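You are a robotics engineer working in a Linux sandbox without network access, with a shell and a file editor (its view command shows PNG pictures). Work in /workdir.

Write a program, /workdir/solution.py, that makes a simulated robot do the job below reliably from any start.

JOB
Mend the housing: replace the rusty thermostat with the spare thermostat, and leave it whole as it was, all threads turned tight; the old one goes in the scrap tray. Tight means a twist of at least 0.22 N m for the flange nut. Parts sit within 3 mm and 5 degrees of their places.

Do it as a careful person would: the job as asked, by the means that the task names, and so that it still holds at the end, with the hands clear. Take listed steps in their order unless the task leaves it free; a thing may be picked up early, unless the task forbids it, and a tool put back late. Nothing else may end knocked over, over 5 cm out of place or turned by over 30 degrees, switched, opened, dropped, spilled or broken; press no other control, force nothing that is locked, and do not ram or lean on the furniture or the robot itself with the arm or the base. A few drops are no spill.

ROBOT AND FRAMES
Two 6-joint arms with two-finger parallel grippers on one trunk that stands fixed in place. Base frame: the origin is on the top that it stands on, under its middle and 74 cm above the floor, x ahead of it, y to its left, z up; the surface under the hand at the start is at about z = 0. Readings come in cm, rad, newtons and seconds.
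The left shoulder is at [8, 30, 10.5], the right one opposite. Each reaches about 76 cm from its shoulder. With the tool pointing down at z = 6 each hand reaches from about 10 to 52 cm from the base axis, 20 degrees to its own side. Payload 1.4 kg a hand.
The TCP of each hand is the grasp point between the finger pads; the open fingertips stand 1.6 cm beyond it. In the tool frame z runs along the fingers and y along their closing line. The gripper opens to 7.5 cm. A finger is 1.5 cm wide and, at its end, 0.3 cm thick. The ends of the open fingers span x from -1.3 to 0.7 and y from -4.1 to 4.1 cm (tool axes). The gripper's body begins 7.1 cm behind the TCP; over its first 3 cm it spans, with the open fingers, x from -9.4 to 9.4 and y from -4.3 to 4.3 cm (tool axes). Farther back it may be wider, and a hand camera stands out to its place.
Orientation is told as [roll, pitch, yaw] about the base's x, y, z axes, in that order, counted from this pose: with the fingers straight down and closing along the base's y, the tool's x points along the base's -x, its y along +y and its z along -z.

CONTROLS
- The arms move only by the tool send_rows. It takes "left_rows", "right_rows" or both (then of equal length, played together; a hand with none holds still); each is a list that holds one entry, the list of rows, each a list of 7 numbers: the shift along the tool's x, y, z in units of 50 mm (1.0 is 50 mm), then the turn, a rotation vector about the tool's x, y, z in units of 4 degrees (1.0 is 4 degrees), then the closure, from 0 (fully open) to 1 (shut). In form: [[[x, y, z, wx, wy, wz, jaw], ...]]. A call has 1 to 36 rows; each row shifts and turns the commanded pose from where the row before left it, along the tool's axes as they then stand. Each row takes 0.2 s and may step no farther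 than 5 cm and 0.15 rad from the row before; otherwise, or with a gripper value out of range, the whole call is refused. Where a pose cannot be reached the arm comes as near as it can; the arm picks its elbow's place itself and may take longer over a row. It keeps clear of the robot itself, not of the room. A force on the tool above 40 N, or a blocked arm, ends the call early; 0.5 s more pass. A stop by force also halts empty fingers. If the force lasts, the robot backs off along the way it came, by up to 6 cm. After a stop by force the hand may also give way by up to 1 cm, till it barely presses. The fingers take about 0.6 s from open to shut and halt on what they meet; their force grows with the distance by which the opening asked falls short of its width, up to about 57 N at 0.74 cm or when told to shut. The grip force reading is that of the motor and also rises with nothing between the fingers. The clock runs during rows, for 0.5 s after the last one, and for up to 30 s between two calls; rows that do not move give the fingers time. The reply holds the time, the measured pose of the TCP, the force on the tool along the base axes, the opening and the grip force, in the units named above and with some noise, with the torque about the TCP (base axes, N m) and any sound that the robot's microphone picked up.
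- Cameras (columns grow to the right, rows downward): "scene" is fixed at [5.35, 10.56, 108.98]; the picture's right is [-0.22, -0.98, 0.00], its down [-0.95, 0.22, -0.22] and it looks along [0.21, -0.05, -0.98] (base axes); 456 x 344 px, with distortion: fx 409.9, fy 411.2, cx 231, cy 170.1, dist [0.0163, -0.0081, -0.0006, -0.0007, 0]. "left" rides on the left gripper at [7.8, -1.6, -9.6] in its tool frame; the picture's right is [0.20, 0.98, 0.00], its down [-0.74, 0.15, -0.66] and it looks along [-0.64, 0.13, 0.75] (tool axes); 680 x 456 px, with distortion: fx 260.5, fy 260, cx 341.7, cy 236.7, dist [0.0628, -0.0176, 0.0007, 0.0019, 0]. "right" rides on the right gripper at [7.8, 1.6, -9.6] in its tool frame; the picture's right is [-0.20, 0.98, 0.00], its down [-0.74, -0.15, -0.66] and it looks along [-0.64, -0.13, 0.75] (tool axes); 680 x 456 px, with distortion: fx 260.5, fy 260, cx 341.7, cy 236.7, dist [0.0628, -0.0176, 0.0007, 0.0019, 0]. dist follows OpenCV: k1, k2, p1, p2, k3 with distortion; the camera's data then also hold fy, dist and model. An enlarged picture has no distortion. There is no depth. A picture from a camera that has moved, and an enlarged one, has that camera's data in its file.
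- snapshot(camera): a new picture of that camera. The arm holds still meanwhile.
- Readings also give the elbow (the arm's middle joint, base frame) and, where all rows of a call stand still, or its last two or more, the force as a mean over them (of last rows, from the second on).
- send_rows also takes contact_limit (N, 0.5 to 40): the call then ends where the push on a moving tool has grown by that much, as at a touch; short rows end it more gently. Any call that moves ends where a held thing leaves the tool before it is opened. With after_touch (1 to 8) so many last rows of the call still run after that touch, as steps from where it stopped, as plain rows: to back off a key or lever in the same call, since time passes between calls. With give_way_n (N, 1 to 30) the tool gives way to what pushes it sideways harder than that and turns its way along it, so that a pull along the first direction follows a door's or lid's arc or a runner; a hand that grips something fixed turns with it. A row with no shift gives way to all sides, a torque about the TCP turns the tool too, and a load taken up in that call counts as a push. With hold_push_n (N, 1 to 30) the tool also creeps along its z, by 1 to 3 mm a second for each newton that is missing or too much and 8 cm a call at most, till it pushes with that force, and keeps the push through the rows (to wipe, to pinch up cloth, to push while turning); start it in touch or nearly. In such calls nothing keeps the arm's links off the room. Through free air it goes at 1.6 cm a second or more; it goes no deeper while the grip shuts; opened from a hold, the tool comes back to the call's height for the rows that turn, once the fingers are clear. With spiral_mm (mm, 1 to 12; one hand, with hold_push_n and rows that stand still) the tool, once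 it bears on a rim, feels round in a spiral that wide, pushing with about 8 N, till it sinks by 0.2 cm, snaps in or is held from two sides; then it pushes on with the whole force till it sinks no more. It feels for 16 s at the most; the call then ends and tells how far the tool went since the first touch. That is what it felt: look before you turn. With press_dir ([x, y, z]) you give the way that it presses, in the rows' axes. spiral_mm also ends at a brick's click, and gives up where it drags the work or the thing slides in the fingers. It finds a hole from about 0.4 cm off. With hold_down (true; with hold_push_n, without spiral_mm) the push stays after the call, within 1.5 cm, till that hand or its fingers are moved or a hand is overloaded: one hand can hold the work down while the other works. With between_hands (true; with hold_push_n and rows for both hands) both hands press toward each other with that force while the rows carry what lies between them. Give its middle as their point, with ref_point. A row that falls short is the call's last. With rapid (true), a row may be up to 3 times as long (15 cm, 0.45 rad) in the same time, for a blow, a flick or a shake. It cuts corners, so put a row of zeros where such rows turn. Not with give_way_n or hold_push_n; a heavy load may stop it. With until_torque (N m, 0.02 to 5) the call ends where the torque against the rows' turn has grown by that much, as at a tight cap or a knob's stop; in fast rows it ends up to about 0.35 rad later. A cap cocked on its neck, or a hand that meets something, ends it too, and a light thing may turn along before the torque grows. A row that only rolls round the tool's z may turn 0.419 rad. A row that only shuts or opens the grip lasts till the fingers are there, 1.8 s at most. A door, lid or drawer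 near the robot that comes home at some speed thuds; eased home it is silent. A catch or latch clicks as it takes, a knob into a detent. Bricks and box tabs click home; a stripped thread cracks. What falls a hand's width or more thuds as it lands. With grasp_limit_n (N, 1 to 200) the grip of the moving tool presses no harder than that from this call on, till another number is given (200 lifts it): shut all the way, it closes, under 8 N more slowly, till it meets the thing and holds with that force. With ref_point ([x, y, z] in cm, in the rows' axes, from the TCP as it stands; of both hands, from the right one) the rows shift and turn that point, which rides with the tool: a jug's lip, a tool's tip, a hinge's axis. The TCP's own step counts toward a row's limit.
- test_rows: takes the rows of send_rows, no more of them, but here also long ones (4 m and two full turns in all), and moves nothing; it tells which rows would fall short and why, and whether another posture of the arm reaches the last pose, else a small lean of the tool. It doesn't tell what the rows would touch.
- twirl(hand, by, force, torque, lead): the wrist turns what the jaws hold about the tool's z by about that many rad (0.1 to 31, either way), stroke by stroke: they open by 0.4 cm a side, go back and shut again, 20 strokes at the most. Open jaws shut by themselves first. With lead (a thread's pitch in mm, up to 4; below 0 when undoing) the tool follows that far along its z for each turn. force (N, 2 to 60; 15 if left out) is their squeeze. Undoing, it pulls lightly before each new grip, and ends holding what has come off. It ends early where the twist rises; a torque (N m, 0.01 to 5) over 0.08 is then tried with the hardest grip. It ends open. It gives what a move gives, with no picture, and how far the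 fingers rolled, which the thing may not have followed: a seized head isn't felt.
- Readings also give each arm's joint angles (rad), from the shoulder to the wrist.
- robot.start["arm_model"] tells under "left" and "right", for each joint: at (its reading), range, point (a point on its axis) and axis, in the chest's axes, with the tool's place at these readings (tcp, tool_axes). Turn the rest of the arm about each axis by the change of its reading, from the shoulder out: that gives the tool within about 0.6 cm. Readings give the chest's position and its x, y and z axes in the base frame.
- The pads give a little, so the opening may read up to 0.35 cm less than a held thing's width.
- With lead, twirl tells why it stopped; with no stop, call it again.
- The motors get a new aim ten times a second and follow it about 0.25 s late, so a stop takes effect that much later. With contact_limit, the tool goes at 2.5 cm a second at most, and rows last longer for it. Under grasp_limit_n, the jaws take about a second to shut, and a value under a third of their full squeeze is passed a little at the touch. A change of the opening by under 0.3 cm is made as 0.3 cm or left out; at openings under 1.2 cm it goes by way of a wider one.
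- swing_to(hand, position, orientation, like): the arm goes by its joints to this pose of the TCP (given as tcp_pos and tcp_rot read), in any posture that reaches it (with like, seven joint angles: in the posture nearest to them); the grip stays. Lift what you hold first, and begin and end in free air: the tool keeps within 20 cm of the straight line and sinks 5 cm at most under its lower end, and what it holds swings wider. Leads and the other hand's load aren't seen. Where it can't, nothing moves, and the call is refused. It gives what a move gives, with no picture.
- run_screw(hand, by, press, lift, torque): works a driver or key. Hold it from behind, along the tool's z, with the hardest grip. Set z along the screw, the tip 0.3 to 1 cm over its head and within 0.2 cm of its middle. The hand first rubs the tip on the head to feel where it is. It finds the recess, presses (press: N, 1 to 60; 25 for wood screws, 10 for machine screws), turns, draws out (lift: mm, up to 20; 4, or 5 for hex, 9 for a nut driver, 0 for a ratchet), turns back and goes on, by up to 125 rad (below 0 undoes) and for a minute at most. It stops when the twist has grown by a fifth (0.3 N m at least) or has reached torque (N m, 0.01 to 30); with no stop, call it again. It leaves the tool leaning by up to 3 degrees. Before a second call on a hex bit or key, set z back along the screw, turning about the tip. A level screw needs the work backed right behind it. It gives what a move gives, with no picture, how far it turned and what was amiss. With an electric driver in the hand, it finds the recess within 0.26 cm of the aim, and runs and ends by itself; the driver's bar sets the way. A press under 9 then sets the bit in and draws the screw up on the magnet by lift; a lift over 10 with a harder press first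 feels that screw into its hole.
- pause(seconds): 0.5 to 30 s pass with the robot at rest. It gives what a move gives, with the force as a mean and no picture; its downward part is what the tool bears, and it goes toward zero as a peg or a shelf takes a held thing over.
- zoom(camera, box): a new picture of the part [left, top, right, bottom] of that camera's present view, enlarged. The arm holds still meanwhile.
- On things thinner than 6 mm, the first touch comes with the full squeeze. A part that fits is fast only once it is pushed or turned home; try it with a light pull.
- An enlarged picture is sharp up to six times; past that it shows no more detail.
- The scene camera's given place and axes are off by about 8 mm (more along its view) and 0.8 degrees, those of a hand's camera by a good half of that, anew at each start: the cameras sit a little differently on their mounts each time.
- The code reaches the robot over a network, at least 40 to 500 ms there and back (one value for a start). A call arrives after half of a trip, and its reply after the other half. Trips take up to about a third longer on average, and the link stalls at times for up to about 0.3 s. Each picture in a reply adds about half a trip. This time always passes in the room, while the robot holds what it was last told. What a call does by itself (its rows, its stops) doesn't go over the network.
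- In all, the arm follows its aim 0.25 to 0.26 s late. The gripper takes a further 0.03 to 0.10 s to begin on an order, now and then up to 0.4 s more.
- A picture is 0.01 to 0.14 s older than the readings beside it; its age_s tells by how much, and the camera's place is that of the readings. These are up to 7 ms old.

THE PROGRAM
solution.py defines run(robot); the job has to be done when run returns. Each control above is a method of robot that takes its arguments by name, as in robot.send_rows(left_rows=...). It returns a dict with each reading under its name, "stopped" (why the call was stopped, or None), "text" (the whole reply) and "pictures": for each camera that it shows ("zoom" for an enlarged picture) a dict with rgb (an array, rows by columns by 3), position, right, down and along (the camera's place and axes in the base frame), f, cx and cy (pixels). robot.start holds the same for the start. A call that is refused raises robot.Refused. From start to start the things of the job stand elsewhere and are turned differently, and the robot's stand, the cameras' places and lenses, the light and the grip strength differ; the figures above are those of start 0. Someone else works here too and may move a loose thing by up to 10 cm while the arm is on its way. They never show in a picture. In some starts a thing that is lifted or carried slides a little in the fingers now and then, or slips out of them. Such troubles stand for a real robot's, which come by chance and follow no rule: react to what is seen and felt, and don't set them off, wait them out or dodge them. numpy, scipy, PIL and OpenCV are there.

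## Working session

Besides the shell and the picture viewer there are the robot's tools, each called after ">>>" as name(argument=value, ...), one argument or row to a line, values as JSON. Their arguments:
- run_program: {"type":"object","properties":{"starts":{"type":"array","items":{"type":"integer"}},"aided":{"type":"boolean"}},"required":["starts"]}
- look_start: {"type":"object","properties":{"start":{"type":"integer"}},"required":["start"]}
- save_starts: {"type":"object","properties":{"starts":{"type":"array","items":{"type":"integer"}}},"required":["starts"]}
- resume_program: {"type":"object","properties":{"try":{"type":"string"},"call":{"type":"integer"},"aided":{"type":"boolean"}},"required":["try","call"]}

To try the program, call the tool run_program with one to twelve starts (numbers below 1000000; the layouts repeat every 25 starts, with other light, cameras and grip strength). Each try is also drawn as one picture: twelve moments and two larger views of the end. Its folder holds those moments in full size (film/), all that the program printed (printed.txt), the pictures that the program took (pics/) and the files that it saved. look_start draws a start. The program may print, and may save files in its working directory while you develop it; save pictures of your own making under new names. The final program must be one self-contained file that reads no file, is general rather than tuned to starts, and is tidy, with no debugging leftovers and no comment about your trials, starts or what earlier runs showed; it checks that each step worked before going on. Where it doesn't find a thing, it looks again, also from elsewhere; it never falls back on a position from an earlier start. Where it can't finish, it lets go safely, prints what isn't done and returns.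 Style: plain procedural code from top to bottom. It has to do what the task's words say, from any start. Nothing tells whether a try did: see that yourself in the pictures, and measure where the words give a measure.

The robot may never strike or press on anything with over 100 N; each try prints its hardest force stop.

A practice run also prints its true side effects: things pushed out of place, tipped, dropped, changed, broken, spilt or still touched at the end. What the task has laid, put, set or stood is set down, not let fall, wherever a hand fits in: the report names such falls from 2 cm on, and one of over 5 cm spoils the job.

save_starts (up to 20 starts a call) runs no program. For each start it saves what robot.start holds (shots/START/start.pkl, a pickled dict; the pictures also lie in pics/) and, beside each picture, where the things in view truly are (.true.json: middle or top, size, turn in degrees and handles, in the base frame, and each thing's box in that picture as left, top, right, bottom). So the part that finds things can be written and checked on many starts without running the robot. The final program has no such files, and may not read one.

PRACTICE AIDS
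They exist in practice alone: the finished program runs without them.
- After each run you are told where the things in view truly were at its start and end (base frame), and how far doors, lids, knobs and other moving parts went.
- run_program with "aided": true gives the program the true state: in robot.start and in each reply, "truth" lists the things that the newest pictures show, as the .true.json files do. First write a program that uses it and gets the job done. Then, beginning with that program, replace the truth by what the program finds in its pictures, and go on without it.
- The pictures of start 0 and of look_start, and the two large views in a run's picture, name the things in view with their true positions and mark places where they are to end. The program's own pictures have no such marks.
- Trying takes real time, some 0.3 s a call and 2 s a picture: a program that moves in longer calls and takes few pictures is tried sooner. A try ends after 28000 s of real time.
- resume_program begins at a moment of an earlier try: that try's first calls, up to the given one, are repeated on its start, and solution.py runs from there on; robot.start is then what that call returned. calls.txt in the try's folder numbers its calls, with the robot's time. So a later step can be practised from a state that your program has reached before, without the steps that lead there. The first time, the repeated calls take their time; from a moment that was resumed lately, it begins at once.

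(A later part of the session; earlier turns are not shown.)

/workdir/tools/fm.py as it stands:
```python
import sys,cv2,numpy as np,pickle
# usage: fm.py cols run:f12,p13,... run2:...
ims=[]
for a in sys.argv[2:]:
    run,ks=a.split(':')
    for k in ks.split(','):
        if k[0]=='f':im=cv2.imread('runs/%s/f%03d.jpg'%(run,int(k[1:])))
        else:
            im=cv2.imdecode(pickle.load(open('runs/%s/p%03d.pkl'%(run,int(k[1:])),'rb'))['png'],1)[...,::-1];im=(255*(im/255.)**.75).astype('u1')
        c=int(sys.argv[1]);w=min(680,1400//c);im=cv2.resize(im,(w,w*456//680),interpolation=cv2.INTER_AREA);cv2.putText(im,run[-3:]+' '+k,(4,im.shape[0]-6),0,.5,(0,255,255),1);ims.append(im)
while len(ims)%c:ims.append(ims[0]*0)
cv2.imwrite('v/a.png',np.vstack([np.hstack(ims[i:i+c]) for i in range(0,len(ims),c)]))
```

View /workdir/v/a.png

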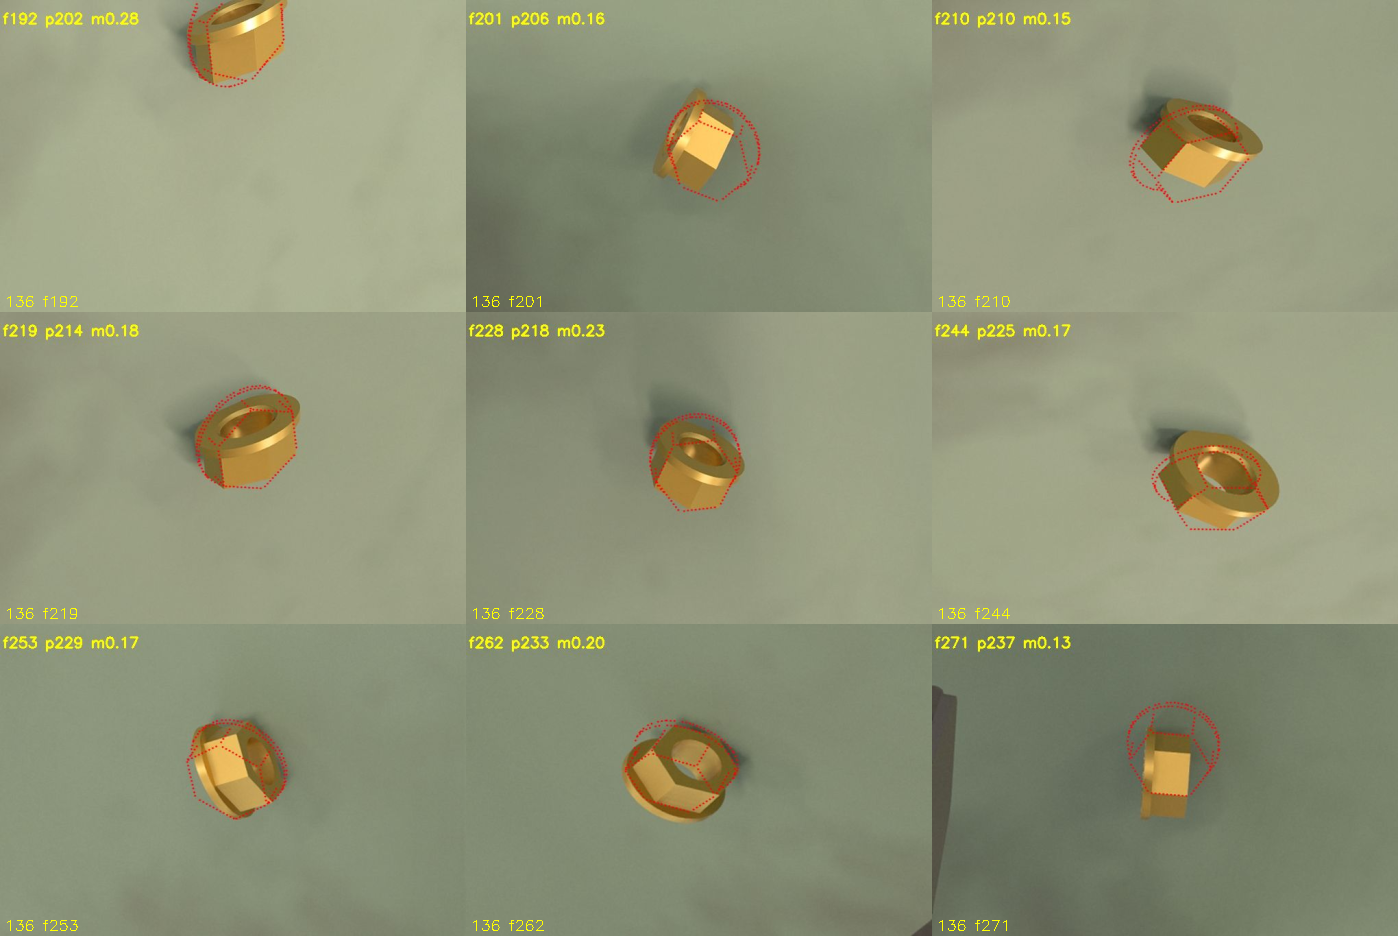

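```bash
cd /workdir/runs && for r in 025_start125 025_start127 025_start131 025_start134; do echo "=== $r"; grep -B14 -A6 "Trying" $r/log.txt | cut -c1-170; done
```

```text
=== 025_start125
 503  931 STOP None ['right hand out of reach, approached as far as the arm can: row 1 (row 1: the arm would meet the other arm; short by 1.9 cm and 0.07 rad)']
 504  932 STOP None ['right hand out of reach, approached as far as the arm can: row 1 (row 1: the arm would meet the other arm; short by 2.1 cm and 0.14 rad)']
 505  934 STOP None ['right hand out of reach, approached as far as the arm can: row 1 (row 1: the arm would meet the other arm; short by 2.8 cm and 0.14 rad)']
 506  935 STOP None ['right hand out of reach, approached as far as the arm can: row 1 (row 1: the arm would meet the other arm; short by 1.7 cm and 0.07 rad)']
 507  936 STOP None ['right hand out of reach, approached as far as the arm can: row 1 (row 1: the arm would meet the other arm; short by 1.8 cm and 0.052 rad)']
 508  938 STOP None ['right hand out of reach, approached as far as the arm can: row 1 (row 1: the arm would meet the other arm; short by 1.8 cm and 0.052 rad)']
 509  939 STOP None ['right hand out of reach, approached as far as the arm can: row 1 (row 1: the arm would meet the other arm; short by 1.8 cm and 0.052 rad)']
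 509  939 move r [-14.65  32.17   5.92] yaw 71.4 tilt 23.0 F [ 0.6 -2.2 -1.1] T [ 0.03 -0.02  0.  ] w 0.95
 510  940 STOP None ['right hand out of reach, approached as far as the arm can: row 1 (row 1: the arm would meet the other arm; short by 2.4 cm and 0.105 rad)']
 512  943 STOP None ['right hand out of reach, approached as far as the arm can: row 1 (row 1: the arm would meet the other arm; short by 2.2 cm and 0.105 rad)']
 512  943 press_down r [-14.41  32.02   6.07] yaw 71.3 tilt 23.1 F [1.3 6.3 0.4] T [-0.05  0.04 -0.03] w 0.95
 514  946 STOP None ['right hand out of reach, approached as far as the arm can: row 1 (row 1: the arm would meet the other arm; short by 0.6 cm and 0.035 rad)']
 514  946 let_go r [-14.68  31.91   6.07] yaw 71.2 tilt 23.0 F [0.5 4.9 0.8] T [-0.07  0.03  0.03] w 2.44
 515  946   meas old thermostat False f104 m0.06 [0. 0. 0.] [0. 0. 0.] -> [-13.22  32.22   0.81] yaw 67.7 tilt 11.2
 515  946 Trying again: the old thermostat didn't stay where it was put
 518  959 STOP None ['right hand out of reach, approached as far as the arm can: row 2 (row 2: joint 4 at its end (1 is at the shoulder); short by 1.1 cm and 0.035 rad)']
 520  963 travel l [-9.1  28.12 16.98] yaw -45.1 tilt 0.1 F [0.5 0.6 0.2] T [ 0.   -0.01  0.  ] w 7.48
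 521  963   loc left True f105 m0.86 [-0.21  0.02  0.02] [-0.1  0.2  0.1]
 523  963 spot old thermostat f106-111 (array([21.25, 19.97,  0.29]), 153)
 523  963 plan old thermostat left tool [-9.2  30.57  5.54] yaw -33.6 tilt 0.5 goal [22.84 21.27  0.57] -37 True 0.4s
 523  963 CHECK pick
--
 528  972   meas old thermostat True f113 m0.67 [-0.03  0.04  0.06] [-0.1  0.5  0.4] -> [-9.24 30.65  0.35] yaw -33.2 tilt 0.8
 529  976 move l [-9.21 30.66  7.15] yaw -33.1 tilt 0.7 F [ 1.6 -0.4  2.3] T [ 0.06  0.05 -0.02] w 2.41
 530  976   loc left True f114 m0.84 [-0.13  0.04 -0.04] [-0.   0.1  0.1]
 531  976   meas old thermostat True f115 m0.61 [-0.04  0.01  0.04] [-0.1  0.3  0.4] -> [-9.28 30.67  0.39] yaw -32.9 tilt 1.0
 532  979 move l [-9.21 30.63  5.64] yaw -32.8 tilt 1.2 F [ 3.7 -0.8  0.5] T [ 0.04  0.07 -0.05] w 2.41
 533  979   loc left True f116 m0.90 [-0.12  0.07 -0.01] [0.  0.1 0.1]
 534  979   meas old thermostat True f117 m0.63 [-0.02  0.03 -0.01] [ 0.1  0.2 -0.2] -> [-9.29 30.7   0.38] yaw -33.1 tilt 1.2
 535  982 move l [-9.17 30.7   5.56] yaw -33.2 tilt 1.2 F [-1.1 -0.9  0.3] T [ 0.02 -0.01  0.  ] w 2.41
 537  986 move l [-9.07 30.65  6.43] yaw -33.2 tilt 1.1 F [ 0.9 -0.4 -1.1] T [-0.01 -0.04 -0.02] w 0.95
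 538  986   meas old thermostat True f118 m0.58 [0.03 0.03 0.06] [-0.5  0.2  0.2] -> [-9.24 30.69  1.28] yaw -32.9 tilt 1.3
 538  986 pick l [-9.14 30.68  6.45] yaw -33.3 tilt 1.1 F [ 0.9 -0.4 -1.1] T [-0.01 -0.04 -0.02] w 0.95
 538  986 plan old thermostat left tool [-9.14 30.68  6.45] yaw -33.3 tilt 1.1 goal [22.84 21.27  0.57] -37 True 0.0s
 538  986 CHECK set_down
 539  989 STOP stopped in row 2 (left hand): the held thing left the tool; the commanded pose is now the measured one []
 539  989 Trying again: the left hand was stopped: stopped in row 2 (left hand): the held thing left the tool; the commanded pose is now the measured one
 543  994 travel l [-6.65 31.1  16.97] yaw -33.7 tilt 0.2 F [ 3.4 -2.7  2.3] T [ 0.05  0.02 -0.03] w 1.99
 544  994   loc left True f119 m0.84 [-0.07 -0.   -0.09] [ 0.1 -0.1 -0.1]
 546  994 spot old thermostat f120-125 (array([22.82, 21.26,  0.4 ]), 143)
 546  994 plan old thermostat left tool [-7.49 31.7   5.65] yaw -43.5 tilt 0.4 goal [22.84 21.27  0.57] -37 True 0.4s
 546  994 CHECK pick
 549 1004 travel l [-7.54 31.76  8.14] yaw -43.6 tilt 0.4 F [ 0.8  0.1 -0.1] T [0.02 0.07 0.02] w 2.41
=== 025_start127
 426  680 plan gasket right tool [4.77 0.23 8.06] yaw 1.7 tilt 0.3 goal [ 26.67 -31.62   0.87] 1 True 0.7s
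 426  680 CHECK pick
 431  689 travel r [ 4.8   0.25 10.52] yaw 1.9 tilt 0.3 F [1.5 0.7 1.2] T [-0.07 -0.02 -0.01] w 3.43
 432  689   loc right True f79 m0.68 [ 0.05  0.01 -0.03] [-0.  -0.1  0. ]
 433  689   meas gasket False f80 m0.39 [0. 0. 0.] [0. 0. 0.] -> [0.27 0.1  6.72] yaw 1.7 tilt 0.3
 434  689   meas gasket True f81 m0.69 [-0.15 -0.04  1.18] [-13.5   4.5  -0.9] -> [0.11 0.06 7.9 ] yaw 0.2 tilt 14.0
 435  692 STOP None ['right hand out of reach, approached as far as the arm can: row 2 (row 2: joint 4 at its end (1 is at the shoulder); short by 0.1 cm and 0.122 rad)']
 441  698 move r [4.22 0.69 9.93] yaw 1.5 tilt 6.4 F [-6.6 -4.2 -3. ] T [-0.04 -0.12 -0.03] w 3.43
 442  698   loc right True f82 m0.73 [ 0.2   0.09 -0.09] [ 0.3  0.1 -0. ]
 443  698   meas gasket True f83 m0.71 [ 0.    0.02 -0.02] [ 0.4 -0.1 -0.3] -> [0.12 0.08 7.88] yaw -0.1 tilt 13.6
 450  706 move r [4.44 0.89 8.56] yaw 1.3 tilt 6.4 F [-2.3 -2.5 -1.5] T [ 0.01 -0.03  0.01] w 3.43
 451  706   loc right True f85 m0.82 [-0.13  0.04  0.02] [-0.1  0.1  0.1]
 452  706   meas gasket True f86 m0.72 [0.17 0.07 0.05] [-0.5  0.5  3.6] -> [0.29 0.15 7.93] yaw 3.5 tilt 14.3
 459  715 move r [4.44 1.19 8.57] yaw 5.0 tilt 7.1 F [-2.5  0.2 -0.6] T [-0.01 -0.01  0.05] w 3.43
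 459  715 Trying again: the fingers don't get round the gasket
 460  716 plan gasket right tool [4.33 0.73 9.  ] yaw 8.1 tilt 19.3 goal [ 26.67 -31.62   0.87] 1 True 0.6s
 460  716 CHECK pick
 463  720 travel r [ 4.26  0.82 11.45] yaw 8.3 tilt 19.2 F [-6.3 -6.6 -2.4] T [ 0.1  -0.03  0.02] w 3.43
 464  720   loc right True f88 m0.82 [-0.03 -0.02  0.04] [-0.3  0.2  0. ]
 465  720   meas gasket False f89 m0.27 [0. 0. 0.] [0. 0. 0.] -> [0.29 0.15 7.93] yaw 3.5 tilt 14.3
 466  720   meas gasket True f90 m0.76 [ 0.56 -0.03 -1.28] [13.2 -2.9  8.1] -> [0.84 0.11 6.65] yaw 12.3 tilt 0.8
=== 025_start131
 364  620 turn to 120 z8.47 r [ 0.09  4.59 10.43] yaw 120.1 tilt 0.5 F [2.9 1.9 1.8] T [-0.08 -0.03 -0.02] w 1.19
 367  626 turn to 120 z8.49 r [ 0.15  4.5  10.3 ] yaw 119.5 tilt 0.3 F [2.6 2.  2.8] T [-0.07  0.02 -0.02] w 1.19
 370  629   loc right True f59 m0.75 [-0.08 -0.02  0.02] [ 0.   0.1 -0. ]
 371  629   meas left nut True f60 m0.76 [-0.02  0.   -0.  ] [-0.1  0.4  0.2] -> [-0.02  4.3   8.49] yaw 119.7 tilt 0.5
 376  638 turn to 120 z8.51 r [ 0.12  4.54 10.37] yaw 119.9 tilt 0.4 F [2.  2.3 1. ] T [-0.13  0.04 -0.08] w 1.19
 379  644 turn to 120 z8.53 r [ 0.08  4.57 10.44] yaw 119.9 tilt 0.4 F [2.1 2.8 1. ] T [-0.09  0.   -0.04] w 1.19
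 382  651 turn to 120 z8.55 r [ 0.12  4.49 10.31] yaw 120.1 tilt 0.4 F [2.4 2.5 2.1] T [-0.03  0.01 -0.07] w 1.19
 385  657 turn to 120 z8.57 r [ 0.09  4.61 10.58] yaw 120.1 tilt 0.9 F [3.6 4.2 0.8] T [-0.03  0.13 -0.06] w 1.19
 388  663 turn to 120 z8.59 r [ 0.17  4.52 10.49] yaw 119.8 tilt 0.4 F [4.6 3.6 2.6] T [-0.09  0.01 -0.04] w 1.19
 390  666 lifts_off False r [ 0.16  4.52 10.49] yaw 119.8 tilt 0.5 F [5.9 5.  2.4] T [-0.04  0.12 -0.03] w 1.19
 393  672 turn to 120 z8.61 r [ 0.09  4.54 10.5 ] yaw 120.1 tilt 0.5 F [3.1 3.2 2.6] T [-0.04  0.07 -0.02] w 1.19
 394  674 lifts_off True r [ 0.05  4.55 11.17] yaw 120.3 tilt 0.4 F [ 0.7  0.2 -1.1] T [ 0.02  0.   -0.02] w 1.19
 395  674   meas left nut False f61 m0.43 [-0.15 -0.13  0.  ] [-0.1  0.1 -0.1] -> [-0.2   4.19  9.28] yaw 120.2 tilt 0.0
 396  674   meas left nut False f62 m0.45 [ 0.  0. -0.] [ 0. -0.  0.] -> [-0.2   4.2   9.28] yaw 120.2 tilt 0.0
 396  674 Trying again: the fingers don't have the left nut
 397  674   meas left nut False f63 m0.47 [-0.  0. -0.] [ 0. -0.  0.] -> [-0.2   4.2   9.28] yaw 120.2 tilt 0.0
 398  674   meas left nut True f64 m0.51 [0.13 0.   0.26] [2.9 0.1 0.5] -> [-0.07  4.19  9.53] yaw 120.7 tilt 2.9
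 399  678 plan left nut right tool [-0.13  4.4  14.21] yaw 120.3 tilt 0.4 goal [19.5 10.   0. ] 83 True 0.1s
 399  678 CHECK set_down
 401  683 travel r [-14.47  21.76   7.04] yaw 80.6 tilt 1.1 F [-1.9 -8.9 -1.8] T [ 0.13 -0.13  0.05] w 1.19
 403  683   meas left nut True f65 m0.86 [ 0.13  0.15 -0.23] [-2.7  1.3  0.1] -> [-14.58  21.75   5.22] yaw 81.0 tilt 1.1
=== 025_start134
 348  600 turn to 120 z8.50 r [ 0.02  4.54 10.44] yaw 119.6 tilt 0.5 F [5.3 3.4 3.1] T [-0.1   0.13 -0.07] w 1.21
 351  604   loc right True f58 m0.78 [-0.05 -0.02 -0.02] [ 0.1 -0.   0. ]
 352  604   meas left nut True f59 m0.80 [-0.03 -0.01  0.01] [-0.1  0.2  0.3] -> [-0.03  4.29  8.51] yaw 119.9 tilt 0.2
 355  610 turn to 120 z8.53 r [ 0.08  4.49 10.37] yaw 119.8 tilt 0.2 F [4.5 3.1 3. ] T [-0.01  0.06 -0.09] w 1.21
 358  616 turn to 120 z8.55 r [ 0.08  4.51 10.38] yaw 119.6 tilt 0.3 F [4.1 1.7 0.3] T [-0.01  0.07 -0.05] w 1.21
 361  623 turn to 120 z8.57 r [ 0.02  4.56 10.46] yaw 119.9 tilt 0.5 F [3.6 2.8 3.3] T [-0.07  0.03 -0.1 ] w 1.21
 364  629 turn to 120 z8.59 r [ 0.06  4.51 10.47] yaw 120.0 tilt 0.3 F [3.4 2.3 1.7] T [ 0.02  0.01 -0.09] w 1.21
 366  632 lifts_off False r [ 0.09  4.55 10.46] yaw 120.1 tilt 0.2 F [1.7 1.9 4.9] T [ 0.    0.04 -0.06] w 1.21
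 369  638 turn to 120 z8.61 r [ 0.02  4.51 10.52] yaw 119.7 tilt 0.2 F [1.6 2.2 0.9] T [ 0.   -0.05 -0.08] w 1.21
 371  640 lifts_off False r [ 0.01  4.56 10.55] yaw 120.0 tilt 0.6 F [3.3 3.8 1.8] T [-0.13  0.08 -0.06] w 1.21
 374  646 turn to 120 z8.63 r [ 0.03  4.52 10.56] yaw 119.7 tilt 0.6 F [4.7 1.3 1.7] T [-0.03  0.09 -0.09] w 1.21
 375  648 lifts_off True r [ 0.12  4.61 11.37] yaw 119.7 tilt 0.8 F [-0.8 -0.9 -0.7] T [-0.02 -0.04  0.01] w 1.21
 376  648   meas left nut False f60 m0.47 [-0.18 -0.11  0.01] [-0.   0.2  0.2] -> [-0.08  4.29  9.45] yaw 119.9 tilt 0.0
 377  648   meas left nut False f61 m0.49 [ 0.02  0.02 -0.02] [ 0.  -0.1 -0. ] -> [-0.05  4.31  9.43] yaw 119.9 tilt 0.0
 377  648 Trying again: the fingers don't have the left nut
 378  648   meas left nut False f62 m0.46 [0. 0. 0.] [ 0. -0.  0.] -> [-0.05  4.31  9.43] yaw 119.9 tilt 0.3
 379  648   meas left nut True f63 m0.69 [0.07 0.19 0.02] [-0.  -1.8 -0.1] -> [0.02 4.5  9.46] yaw 119.8 tilt 2.0
 380  652 plan left nut right tool [-0.03  4.58 14.29] yaw 120.0 tilt 0.6 goal [ 21. -11.   0.] 42 True 0.1s
 380  652 CHECK set_down
 382  658 travel r [-12.97   9.04   7.16] yaw 40.1 tilt 1.6 F [ 1.1  0.2 -0.3] T [-0.03  0.03 -0.01] w 1.21
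 383  658   loc right True f64 m0.83 [-0.04 -0.17 -0.03] [-0.2 -0.  -0.2]
```

```bash
cd /workdir && grep -B6 "Trying" runs/025_start130/log.txt | cut -c1-170 | grep meas; python3 tools/fm.py 3 025_start131:f60,f61,f64 025_start134:f59,f60,f63
```

```text
1165 2073   meas left nut False f222 m0.26 [0. 0. 0.] [0. 0. 0.] -> [0.   4.3  7.97] yaw 66.6 tilt 0.0
1166 2073   meas left nut False f223 m0.26 [0. 0. 0.] [0. 0. 0.] -> [0.   4.3  7.97] yaw 66.6 tilt 0.0
1223 2150   meas left nut False f235 m0.29 [0. 0. 0.] [0. 0. 0.] -> [0.   4.3  7.96] yaw 63.0 tilt 0.0
1224 2150   meas left nut False f236 m0.28 [0. 0. 0.] [0. 0. 0.] -> [0.   4.3  7.96] yaw 63.0 tilt 0.0
1271 2212   meas left nut False f248 m0.23 [0. 0. 0.] [0. 0. 0.] -> [0.   4.3  7.97] yaw 60.5 tilt 0.0
1272 2212   meas left nut False f249 m0.25 [0. 0. 0.] [0. 0. 0.] -> [0.   4.3  7.97] yaw 60.5 tilt 0.0
```

View /workdir/v/a.png

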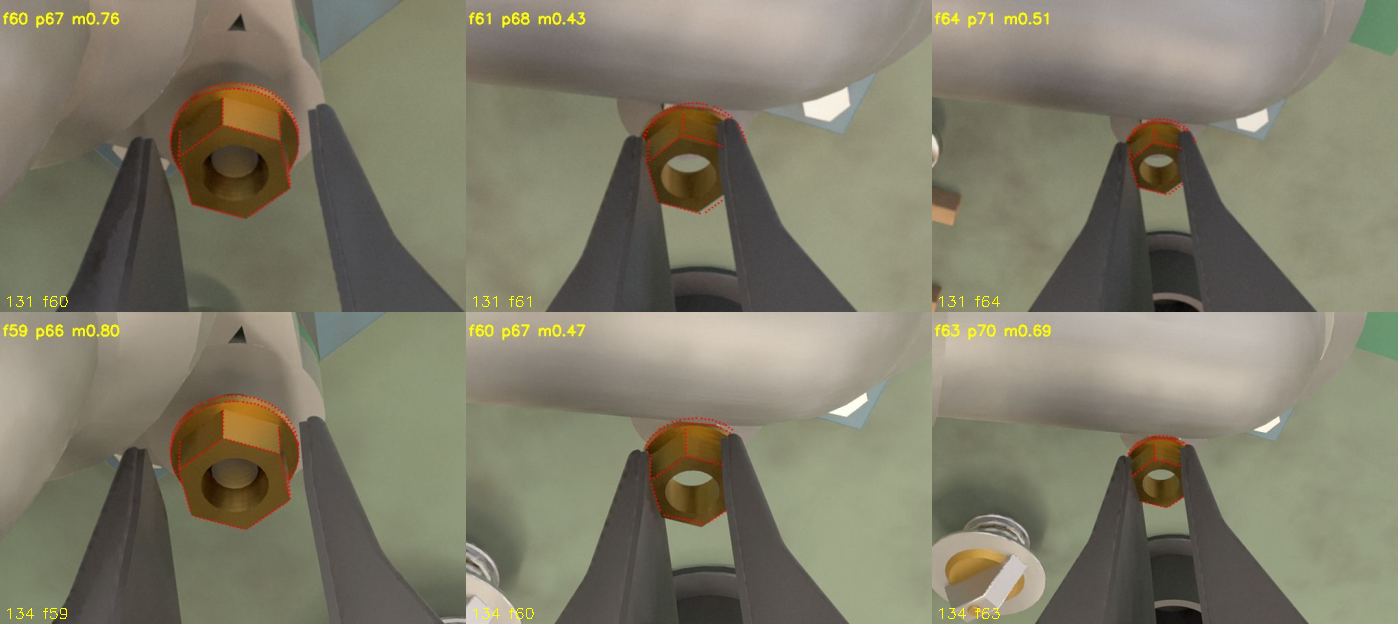

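```bash
cd /workdir && grep -n "meas left nut" runs/025_start130/log.txt | tail -22 | cut -c1-150; python3 tools/fm.py 3 025_start130:f222,f235,f248,f220,f233,f246
```

```text
395: 712 1181   meas left nut True f174 m0.79 [ 0.   -0.   -0.01] [-0.1  0.1  0. ] -> [0.08 4.28 9.1 ] yaw 120.3 tilt 0.0
398: 715 1183   meas left nut True f176 m0.78 [ 0. -0.  0.] [-0.  0.  0.] -> [0.06 4.28 9.1 ] yaw 120.4 tilt 0.0
401: 718 1187   meas left nut True f178 m0.81 [-0.    0.01 -0.02] [0.5 0.2 0. ] -> [0.01 4.25 8.67] yaw 120.3 tilt 0.4
403: 721 1190   meas left nut True f180 m0.84 [-0.01  0.   -0.01] [ 0.2  0.3 -0. ] -> [0.   4.25 8.65] yaw 120.1 tilt 0.0
418: 756 1271   meas left nut True f182 m0.81 [ 0.   -0.06  0.01] [0.2 0.6 0.4] -> [0.01 4.24 8.45] yaw 60.7 tilt 0.6
426: 780 1322   meas left nut True f184 m0.79 [ 0.   -0.06  0.  ] [0.1 0.6 0.4] -> [0.   4.24 8.33] yaw 60.6 tilt 0.6
434: 802 1373   meas left nut True f186 m0.81 [ 0.   -0.07 -0.  ] [0.2 0.6 0.5] -> [0.   4.23 8.2 ] yaw 60.4 tilt 0.6
442: 824 1425   meas left nut True f188 m0.80 [-0.   -0.06  0.  ] [0.2 0.6 0.3] -> [0.   4.24 8.08] yaw 60.4 tilt 0.6
450: 846 1484   meas left nut True f190 m0.81 [-0.01 -0.06  0.01] [0.1 0.6 0.1] -> [-0.01  4.23  7.96] yaw 60.6 tilt 0.6
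474: 895 1562   meas left nut True f192 m0.87 [-0.01 -0.07 -0.01] [0.1 0.6 3.2] -> [-0.    4.23  7.92] yaw 68.1 tilt 0.6
581:1126 2021   meas left nut True f220 m0.86 [ 0.07 -0.12  0.05] [0.4 0.2 6.6] -> [0.07 4.12 7.97] yaw 74.7 tilt 0.9
598:1165 2073   meas left nut False f222 m0.26 [0. 0. 0.] [0. 0. 0.] -> [0.   4.3  7.97] yaw 66.6 tilt 0.0
599:1166 2073   meas left nut False f223 m0.26 [0. 0. 0.] [0. 0. 0.] -> [0.   4.3  7.97] yaw 66.6 tilt 0.0
606:1184 2098   meas left nut True f233 m0.87 [-0.09  0.06  0.01] [-0.   0.2  0.3] -> [0.07 4.12 7.97] yaw 9.7 tilt 1.0
622:1223 2150   meas left nut False f235 m0.29 [0. 0. 0.] [0. 0. 0.] -> [0.   4.3  7.96] yaw 63.0 tilt 0.0
623:1224 2150   meas left nut False f236 m0.28 [0. 0. 0.] [0. 0. 0.] -> [0.   4.3  7.96] yaw 63.0 tilt 0.0
630:1244 2176   meas left nut True f246 m0.85 [-0.09  0.05  0.03] [-0.1  0.4  0.3] -> [0.06 4.13 7.97] yaw 6.1 tilt 1.2
643:1271 2212   meas left nut False f248 m0.23 [0. 0. 0.] [0. 0. 0.] -> [0.   4.3  7.97] yaw 60.5 tilt 0.0
644:1272 2212   meas left nut False f249 m0.25 [0. 0. 0.] [0. 0. 0.] -> [0.   4.3  7.97] yaw 60.5 tilt 0.0
651:1293 2241   meas left nut True f259 m0.82 [-0.08  0.04  0.02] [-0.1  0.2  0.2] -> [0.07 4.11 7.97] yaw 3.5 tilt 1.1
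665:1325 2286   meas left nut False f261 m0.38 [0. 0. 0.] [0. 0. 0.] -> [0.   4.3  7.97] yaw 117.7 tilt 0.0
666:1326 2286   meas left nut True f262 m0.83 [ 0.06 -0.18 -0.01] [0.4 0.9 3.4] -> [0.07 4.12 7.97] yaw 121.1 tilt 1.0
```

View /workdir/v/a.png

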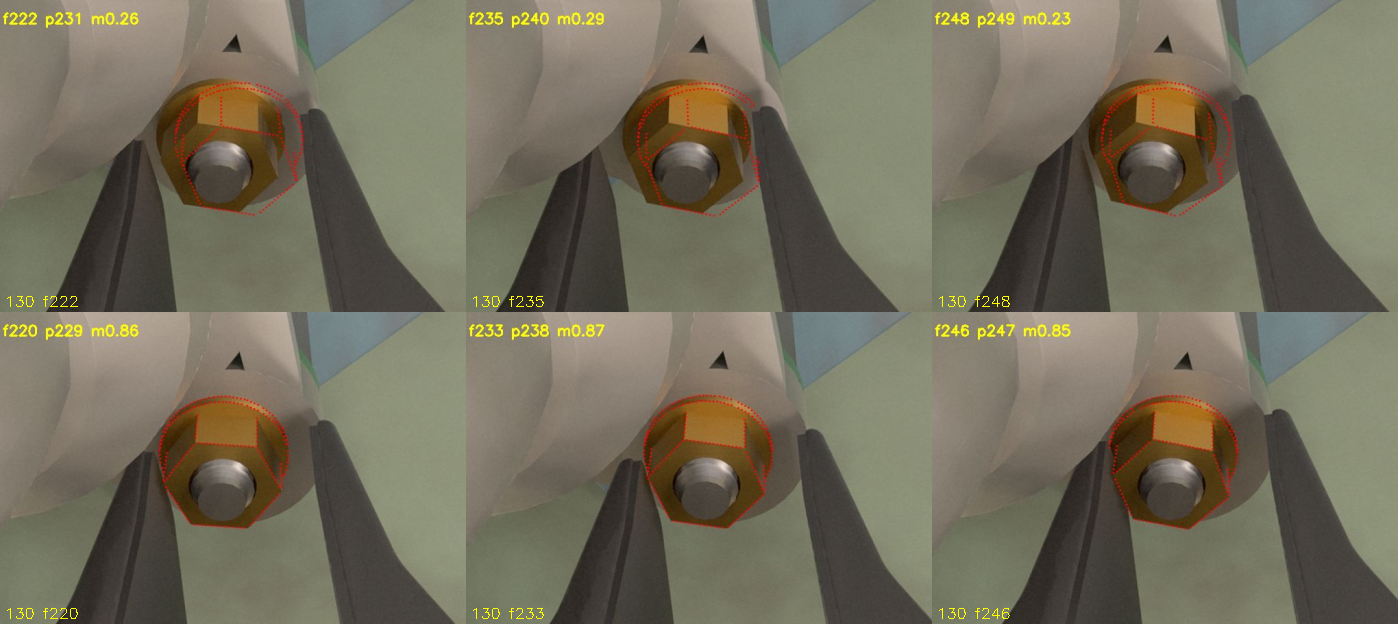

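```bash
cd /workdir && sed -n '452,478p;574,600p' runs/025_start130/log.txt | cut -c1-150; python3 tools/fm.py 2 025_start130:f191,f192,f219,f220
```

```text
 852 1508 STOP stopped in row 17 (right hand): the torque grew by the amount asked; the commanded pose is now the measured one []
 852 1508 turn to 60 z7.93 r [-0.07  4.41  9.78] yaw 82.6 tilt 0.6 F [1.3 1.7 1. ] T [-0.01  0.06  0.02] w 1.2
 853 1509 turn to 81 z7.93 r [-0.07  4.39  9.77] yaw 82.1 tilt 0.6 F [-4.5 -3.1 -1.8] T [-0.2  -0.09  0.13] w 1.2
 854 1510 turn to 80 z7.93 r [-0.05  4.42  9.78] yaw 81.1 tilt 0.4 F [3.1 3.2 2.2] T [0.1  0.18 0.26] w 1.2
 855 1511 turn to 78 z7.93 r [-0.06  4.4   9.76] yaw 80.0 tilt 0.3 F [-1.3 -0.6  0.8] T [-0.13  0.    0.18] w 1.2
 856 1513 turn to 77 z7.93 r [-0.05  4.37  9.76] yaw 78.5 tilt 0.6 F [-2.9 -2.4  0. ] T [ 0.08 -0.07  0.26] w 1.2
 857 1514 turn to 75 z7.93 r [-0.04  4.4   9.76] yaw 77.4 tilt 0.4 F [ 0.1 -0.4  0.5] T [-0.09  0.05  0.23] w 1.2
 858 1515 turn to 74 z7.93 r [-0.06  4.38  9.75] yaw 75.9 tilt 0.4 F [-7.1 -5.  -1.1] T [ 0.   -0.26  0.26] w 1.2
 859 1517 turn to 72 z7.92 r [-0.04  4.39  9.77] yaw 74.5 tilt 0.3 F [ 0.  -0.2  0.3] T [-0.1   0.1   0.28] w 1.22
 860 1518 turn to 71 z7.92 r [-0.07  4.37  9.75] yaw 72.9 tilt 0.6 F [-2.5 -1.2 -0.3] T [-0.08  0.03  0.28] w 1.22
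 861 1519 turn to 69 z7.92 r [-0.02  4.37  9.76] yaw 71.7 tilt 0.3 F [-0.7 -0.8  0.5] T [-0.17 -0.05  0.36] w 1.22
 866 1526 twist_at_rest 0.282 r [-0.03  4.38  9.76] yaw 71.0 tilt 0.2 F [ 0.1 -1.1  0. ] T [-0.08  0.06  0.24] w 1.22
 867 1527 turn to 68 z7.92 r [-0.04  4.39  9.77] yaw 70.4 tilt 0.3 F [1.2 0.1 0.1] T [0.08 0.11 0.3 ] w 1.22
 868 1528 turn to 66 z7.92 r [-0.07  4.35  9.75] yaw 69.1 tilt 0.5 F [-7.8 -3.7 -0.3] T [-0.12 -0.2   0.45] w 1.22
 873 1535 twist_at_rest 0.29 r [-0.05  4.37  9.77] yaw 68.2 tilt 0.4 F [-1.3 -1.1 -0.3] T [-0.03 -0.04  0.25] w 1.22
 874 1536 turn to 65 z7.92 r [-0.03  4.36  9.76] yaw 67.6 tilt 0.4 F [-3.3 -4.7  0.3] T [-0.04  0.04  0.41] w 1.22
 879 1543 twist_at_rest 0.328 r [-0.03  4.39  9.77] yaw 66.9 tilt 0.4 F [-2.2  0.   0.1] T [-0.19 -0.09  0.28] w 1.22
 880 1544 turn to 63 z7.92 r [-0.03  4.39  9.77] yaw 66.2 tilt 0.3 F [-0.8 -0.8  0. ] T [0.   0.09 0.37] w 1.22
 885 1551 twist_at_rest 0.33399999999999996 r [-0.02  4.38  9.75] yaw 65.5 tilt 0.3 F [-1.1 -0.2 -0.4] T [-0.19 -0.08  0.3 ] w 1.22
 886 1553 turn to 62 z7.92 r [-0.01  4.34  9.75] yaw 64.8 tilt 0.5 F [-1.5 -1.2 -0.8] T [-0.04  0.07  0.41] w 1.22
 891 1559 twist_at_rest 0.35200000000000004 r [-0.    4.36  9.75] yaw 64.0 tilt 0.4 F [-0.9 -1.5 -0.1] T [-0.03 -0.04  0.32] w 1.22
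 894 1562   loc right True f191 m0.74 [ 0.15 -0.1  -0.01] [ 0.2 -0.1  0.1]
 895 1562   meas left nut True f192 m0.87 [-0.01 -0.07 -0.01] [0.1 0.6 3.2] -> [-0.    4.23  7.92] yaw 68.1 tilt 0.6
 896 1565 tighten r [ 0.16  4.37 12.44] yaw 60.0 tilt 0.5 F [-6.9 -5.  -4. ] T [ 0.07 -0.08 -0.02] w 2.03
 896 1565 CHECK STEP refit_nut ('right nut',)
 896 1565 plan right nut right tool [  0.21 -13.5    1.93] yaw 8.2 tilt 0.1 goal [ 33.44 -15.24   8.63] -35 True 0.0s
 896 1565 CHECK pick
1110 1998   loc right True f216 m0.53 [ 0.05  0.02 -0.04] [-0.1  0.1 -0.4]
1111 1998   meas right nut True f217 m0.88 [ 0.09 -0.14 -0.02] [0.6 0.7 1.8] -> [ 0.09 -4.44  7.84] yaw -83.4 tilt 0.9
1112 2002 tighten r [ 0.08 -4.45 11.95] yaw -32.1 tilt 0.7 F [ 0.  -0.5 -1.4] T [-0.05 -0.08 -0.01] w 2.03
1112 2002 CHECK STEP refit_nut ('left nut',)
1116 2012 travel r [-0.1   4.5  11.45] yaw 75.1 tilt 0.2 F [-1.9 -0.9 -1.4] T [0.01 0.   0.02] w 2.42
1117 2012   loc right True f218 m0.60 [ 0.04 -0.12  0.13] [0.1 0.1 0.3]
1125 2021   loc right True f219 m0.60 [-0.03  0.01 -0.02] [0.1 0.1 0.1]
1126 2021   meas left nut True f220 m0.86 [ 0.07 -0.12  0.05] [0.4 0.2 6.6] -> [0.07 4.12 7.97] yaw 74.7 tilt 0.9
1126 2021 CHECK tighten
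1129 2027 STOP stopped in row 4 (right hand): the torque grew by the amount asked; the commanded pose is now the measured one []
1129 2027 turn to 60 z7.97 r [0.11 4.45 9.78] yaw 74.4 tilt 0.1 F [-4.1 -3.  -0.4] T [-0.04 -0.14 -0.03] w 1.2
1130 2029 turn to 73 z7.97 r [0.07 4.44 9.79] yaw 73.8 tilt 0.1 F [-2.2 -1.6  0. ] T [-0.01  0.    0.2 ] w 1.2
1131 2030 turn to 71 z7.97 r [0.09 4.48 9.8 ] yaw 73.2 tilt 0.3 F [0.5 0.5 0.4] T [0.   0.09 0.27] w 1.2
1132 2031 turn to 70 z7.97 r [0.09 4.54 9.76] yaw 72.3 tilt 0.3 F [ 2.  -1.5  1.6] T [0.05 0.19 0.46] w 1.22
1137 2038 twist_at_rest 0.318 r [0.11 4.5  9.77] yaw 71.6 tilt 0.3 F [-0.2 -1.3 -0.1] T [0.02 0.09 0.28] w 1.22
1138 2040 turn to 68 z7.97 r [0.11 4.47 9.78] yaw 71.0 tilt 0.3 F [-1.9 -1.6  0.5] T [-0.11  0.04  0.41] w 1.22
1143 2046 twist_at_rest 0.3 r [0.11 4.49 9.78] yaw 70.3 tilt 0.3 F [-1.6 -1.7  0. ] T [0.15 0.05 0.25] w 1.22
1144 2048 turn to 67 z7.97 r [0.11 4.47 9.77] yaw 69.4 tilt 0.6 F [-3.6 -4.3 -0.5] T [-0.01  0.05  0.37] w 1.22
1149 2054 twist_at_rest 0.314 r [0.11 4.48 9.79] yaw 68.8 tilt 0.5 F [-0.6 -0.2 -0.3] T [-0.03  0.08  0.28] w 1.22
1150 2056 turn to 65 z7.97 r [0.14 4.48 9.79] yaw 68.0 tilt 0.5 F [-0.5 -0.6  0.3] T [-0.13  0.06  0.43] w 1.22
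1155 2063 twist_at_rest 0.336 r [0.13 4.48 9.8 ] yaw 67.3 tilt 0.5 F [ 0.  -0.9  0.1] T [0.19 0.18 0.31] w 1.22
1156 2064 turn to 64 z7.97 r [0.16 4.48 9.8 ] yaw 66.6 tilt 0.3 F [-0.8 -1.2  0.7] T [0.07 0.25 0.41] w 1.22
1161 2071 twist_at_rest 0.34400000000000003 r [0.15 4.48 9.8 ] yaw 65.9 tilt 0.3 F [-1.  -1.1 -0.4] T [0.13 0.15 0.34] w 1.22
1164 2073   loc right True f221 m0.60 [ 0.05 -0.06 -0.05] [0.1 0.1 0.1]
1165 2073   meas left nut False f222 m0.26 [0. 0. 0.] [0. 0. 0.] -> [0.   4.3  7.97] yaw 66.6 tilt 0.0
1166 2073   meas left nut False f223 m0.26 [0. 0. 0.] [0. 0. 0.] -> [0.   4.3  7.97] yaw 66.6 tilt 0.0
1166 2073 Trying again: the left nut isn't on its stud
```

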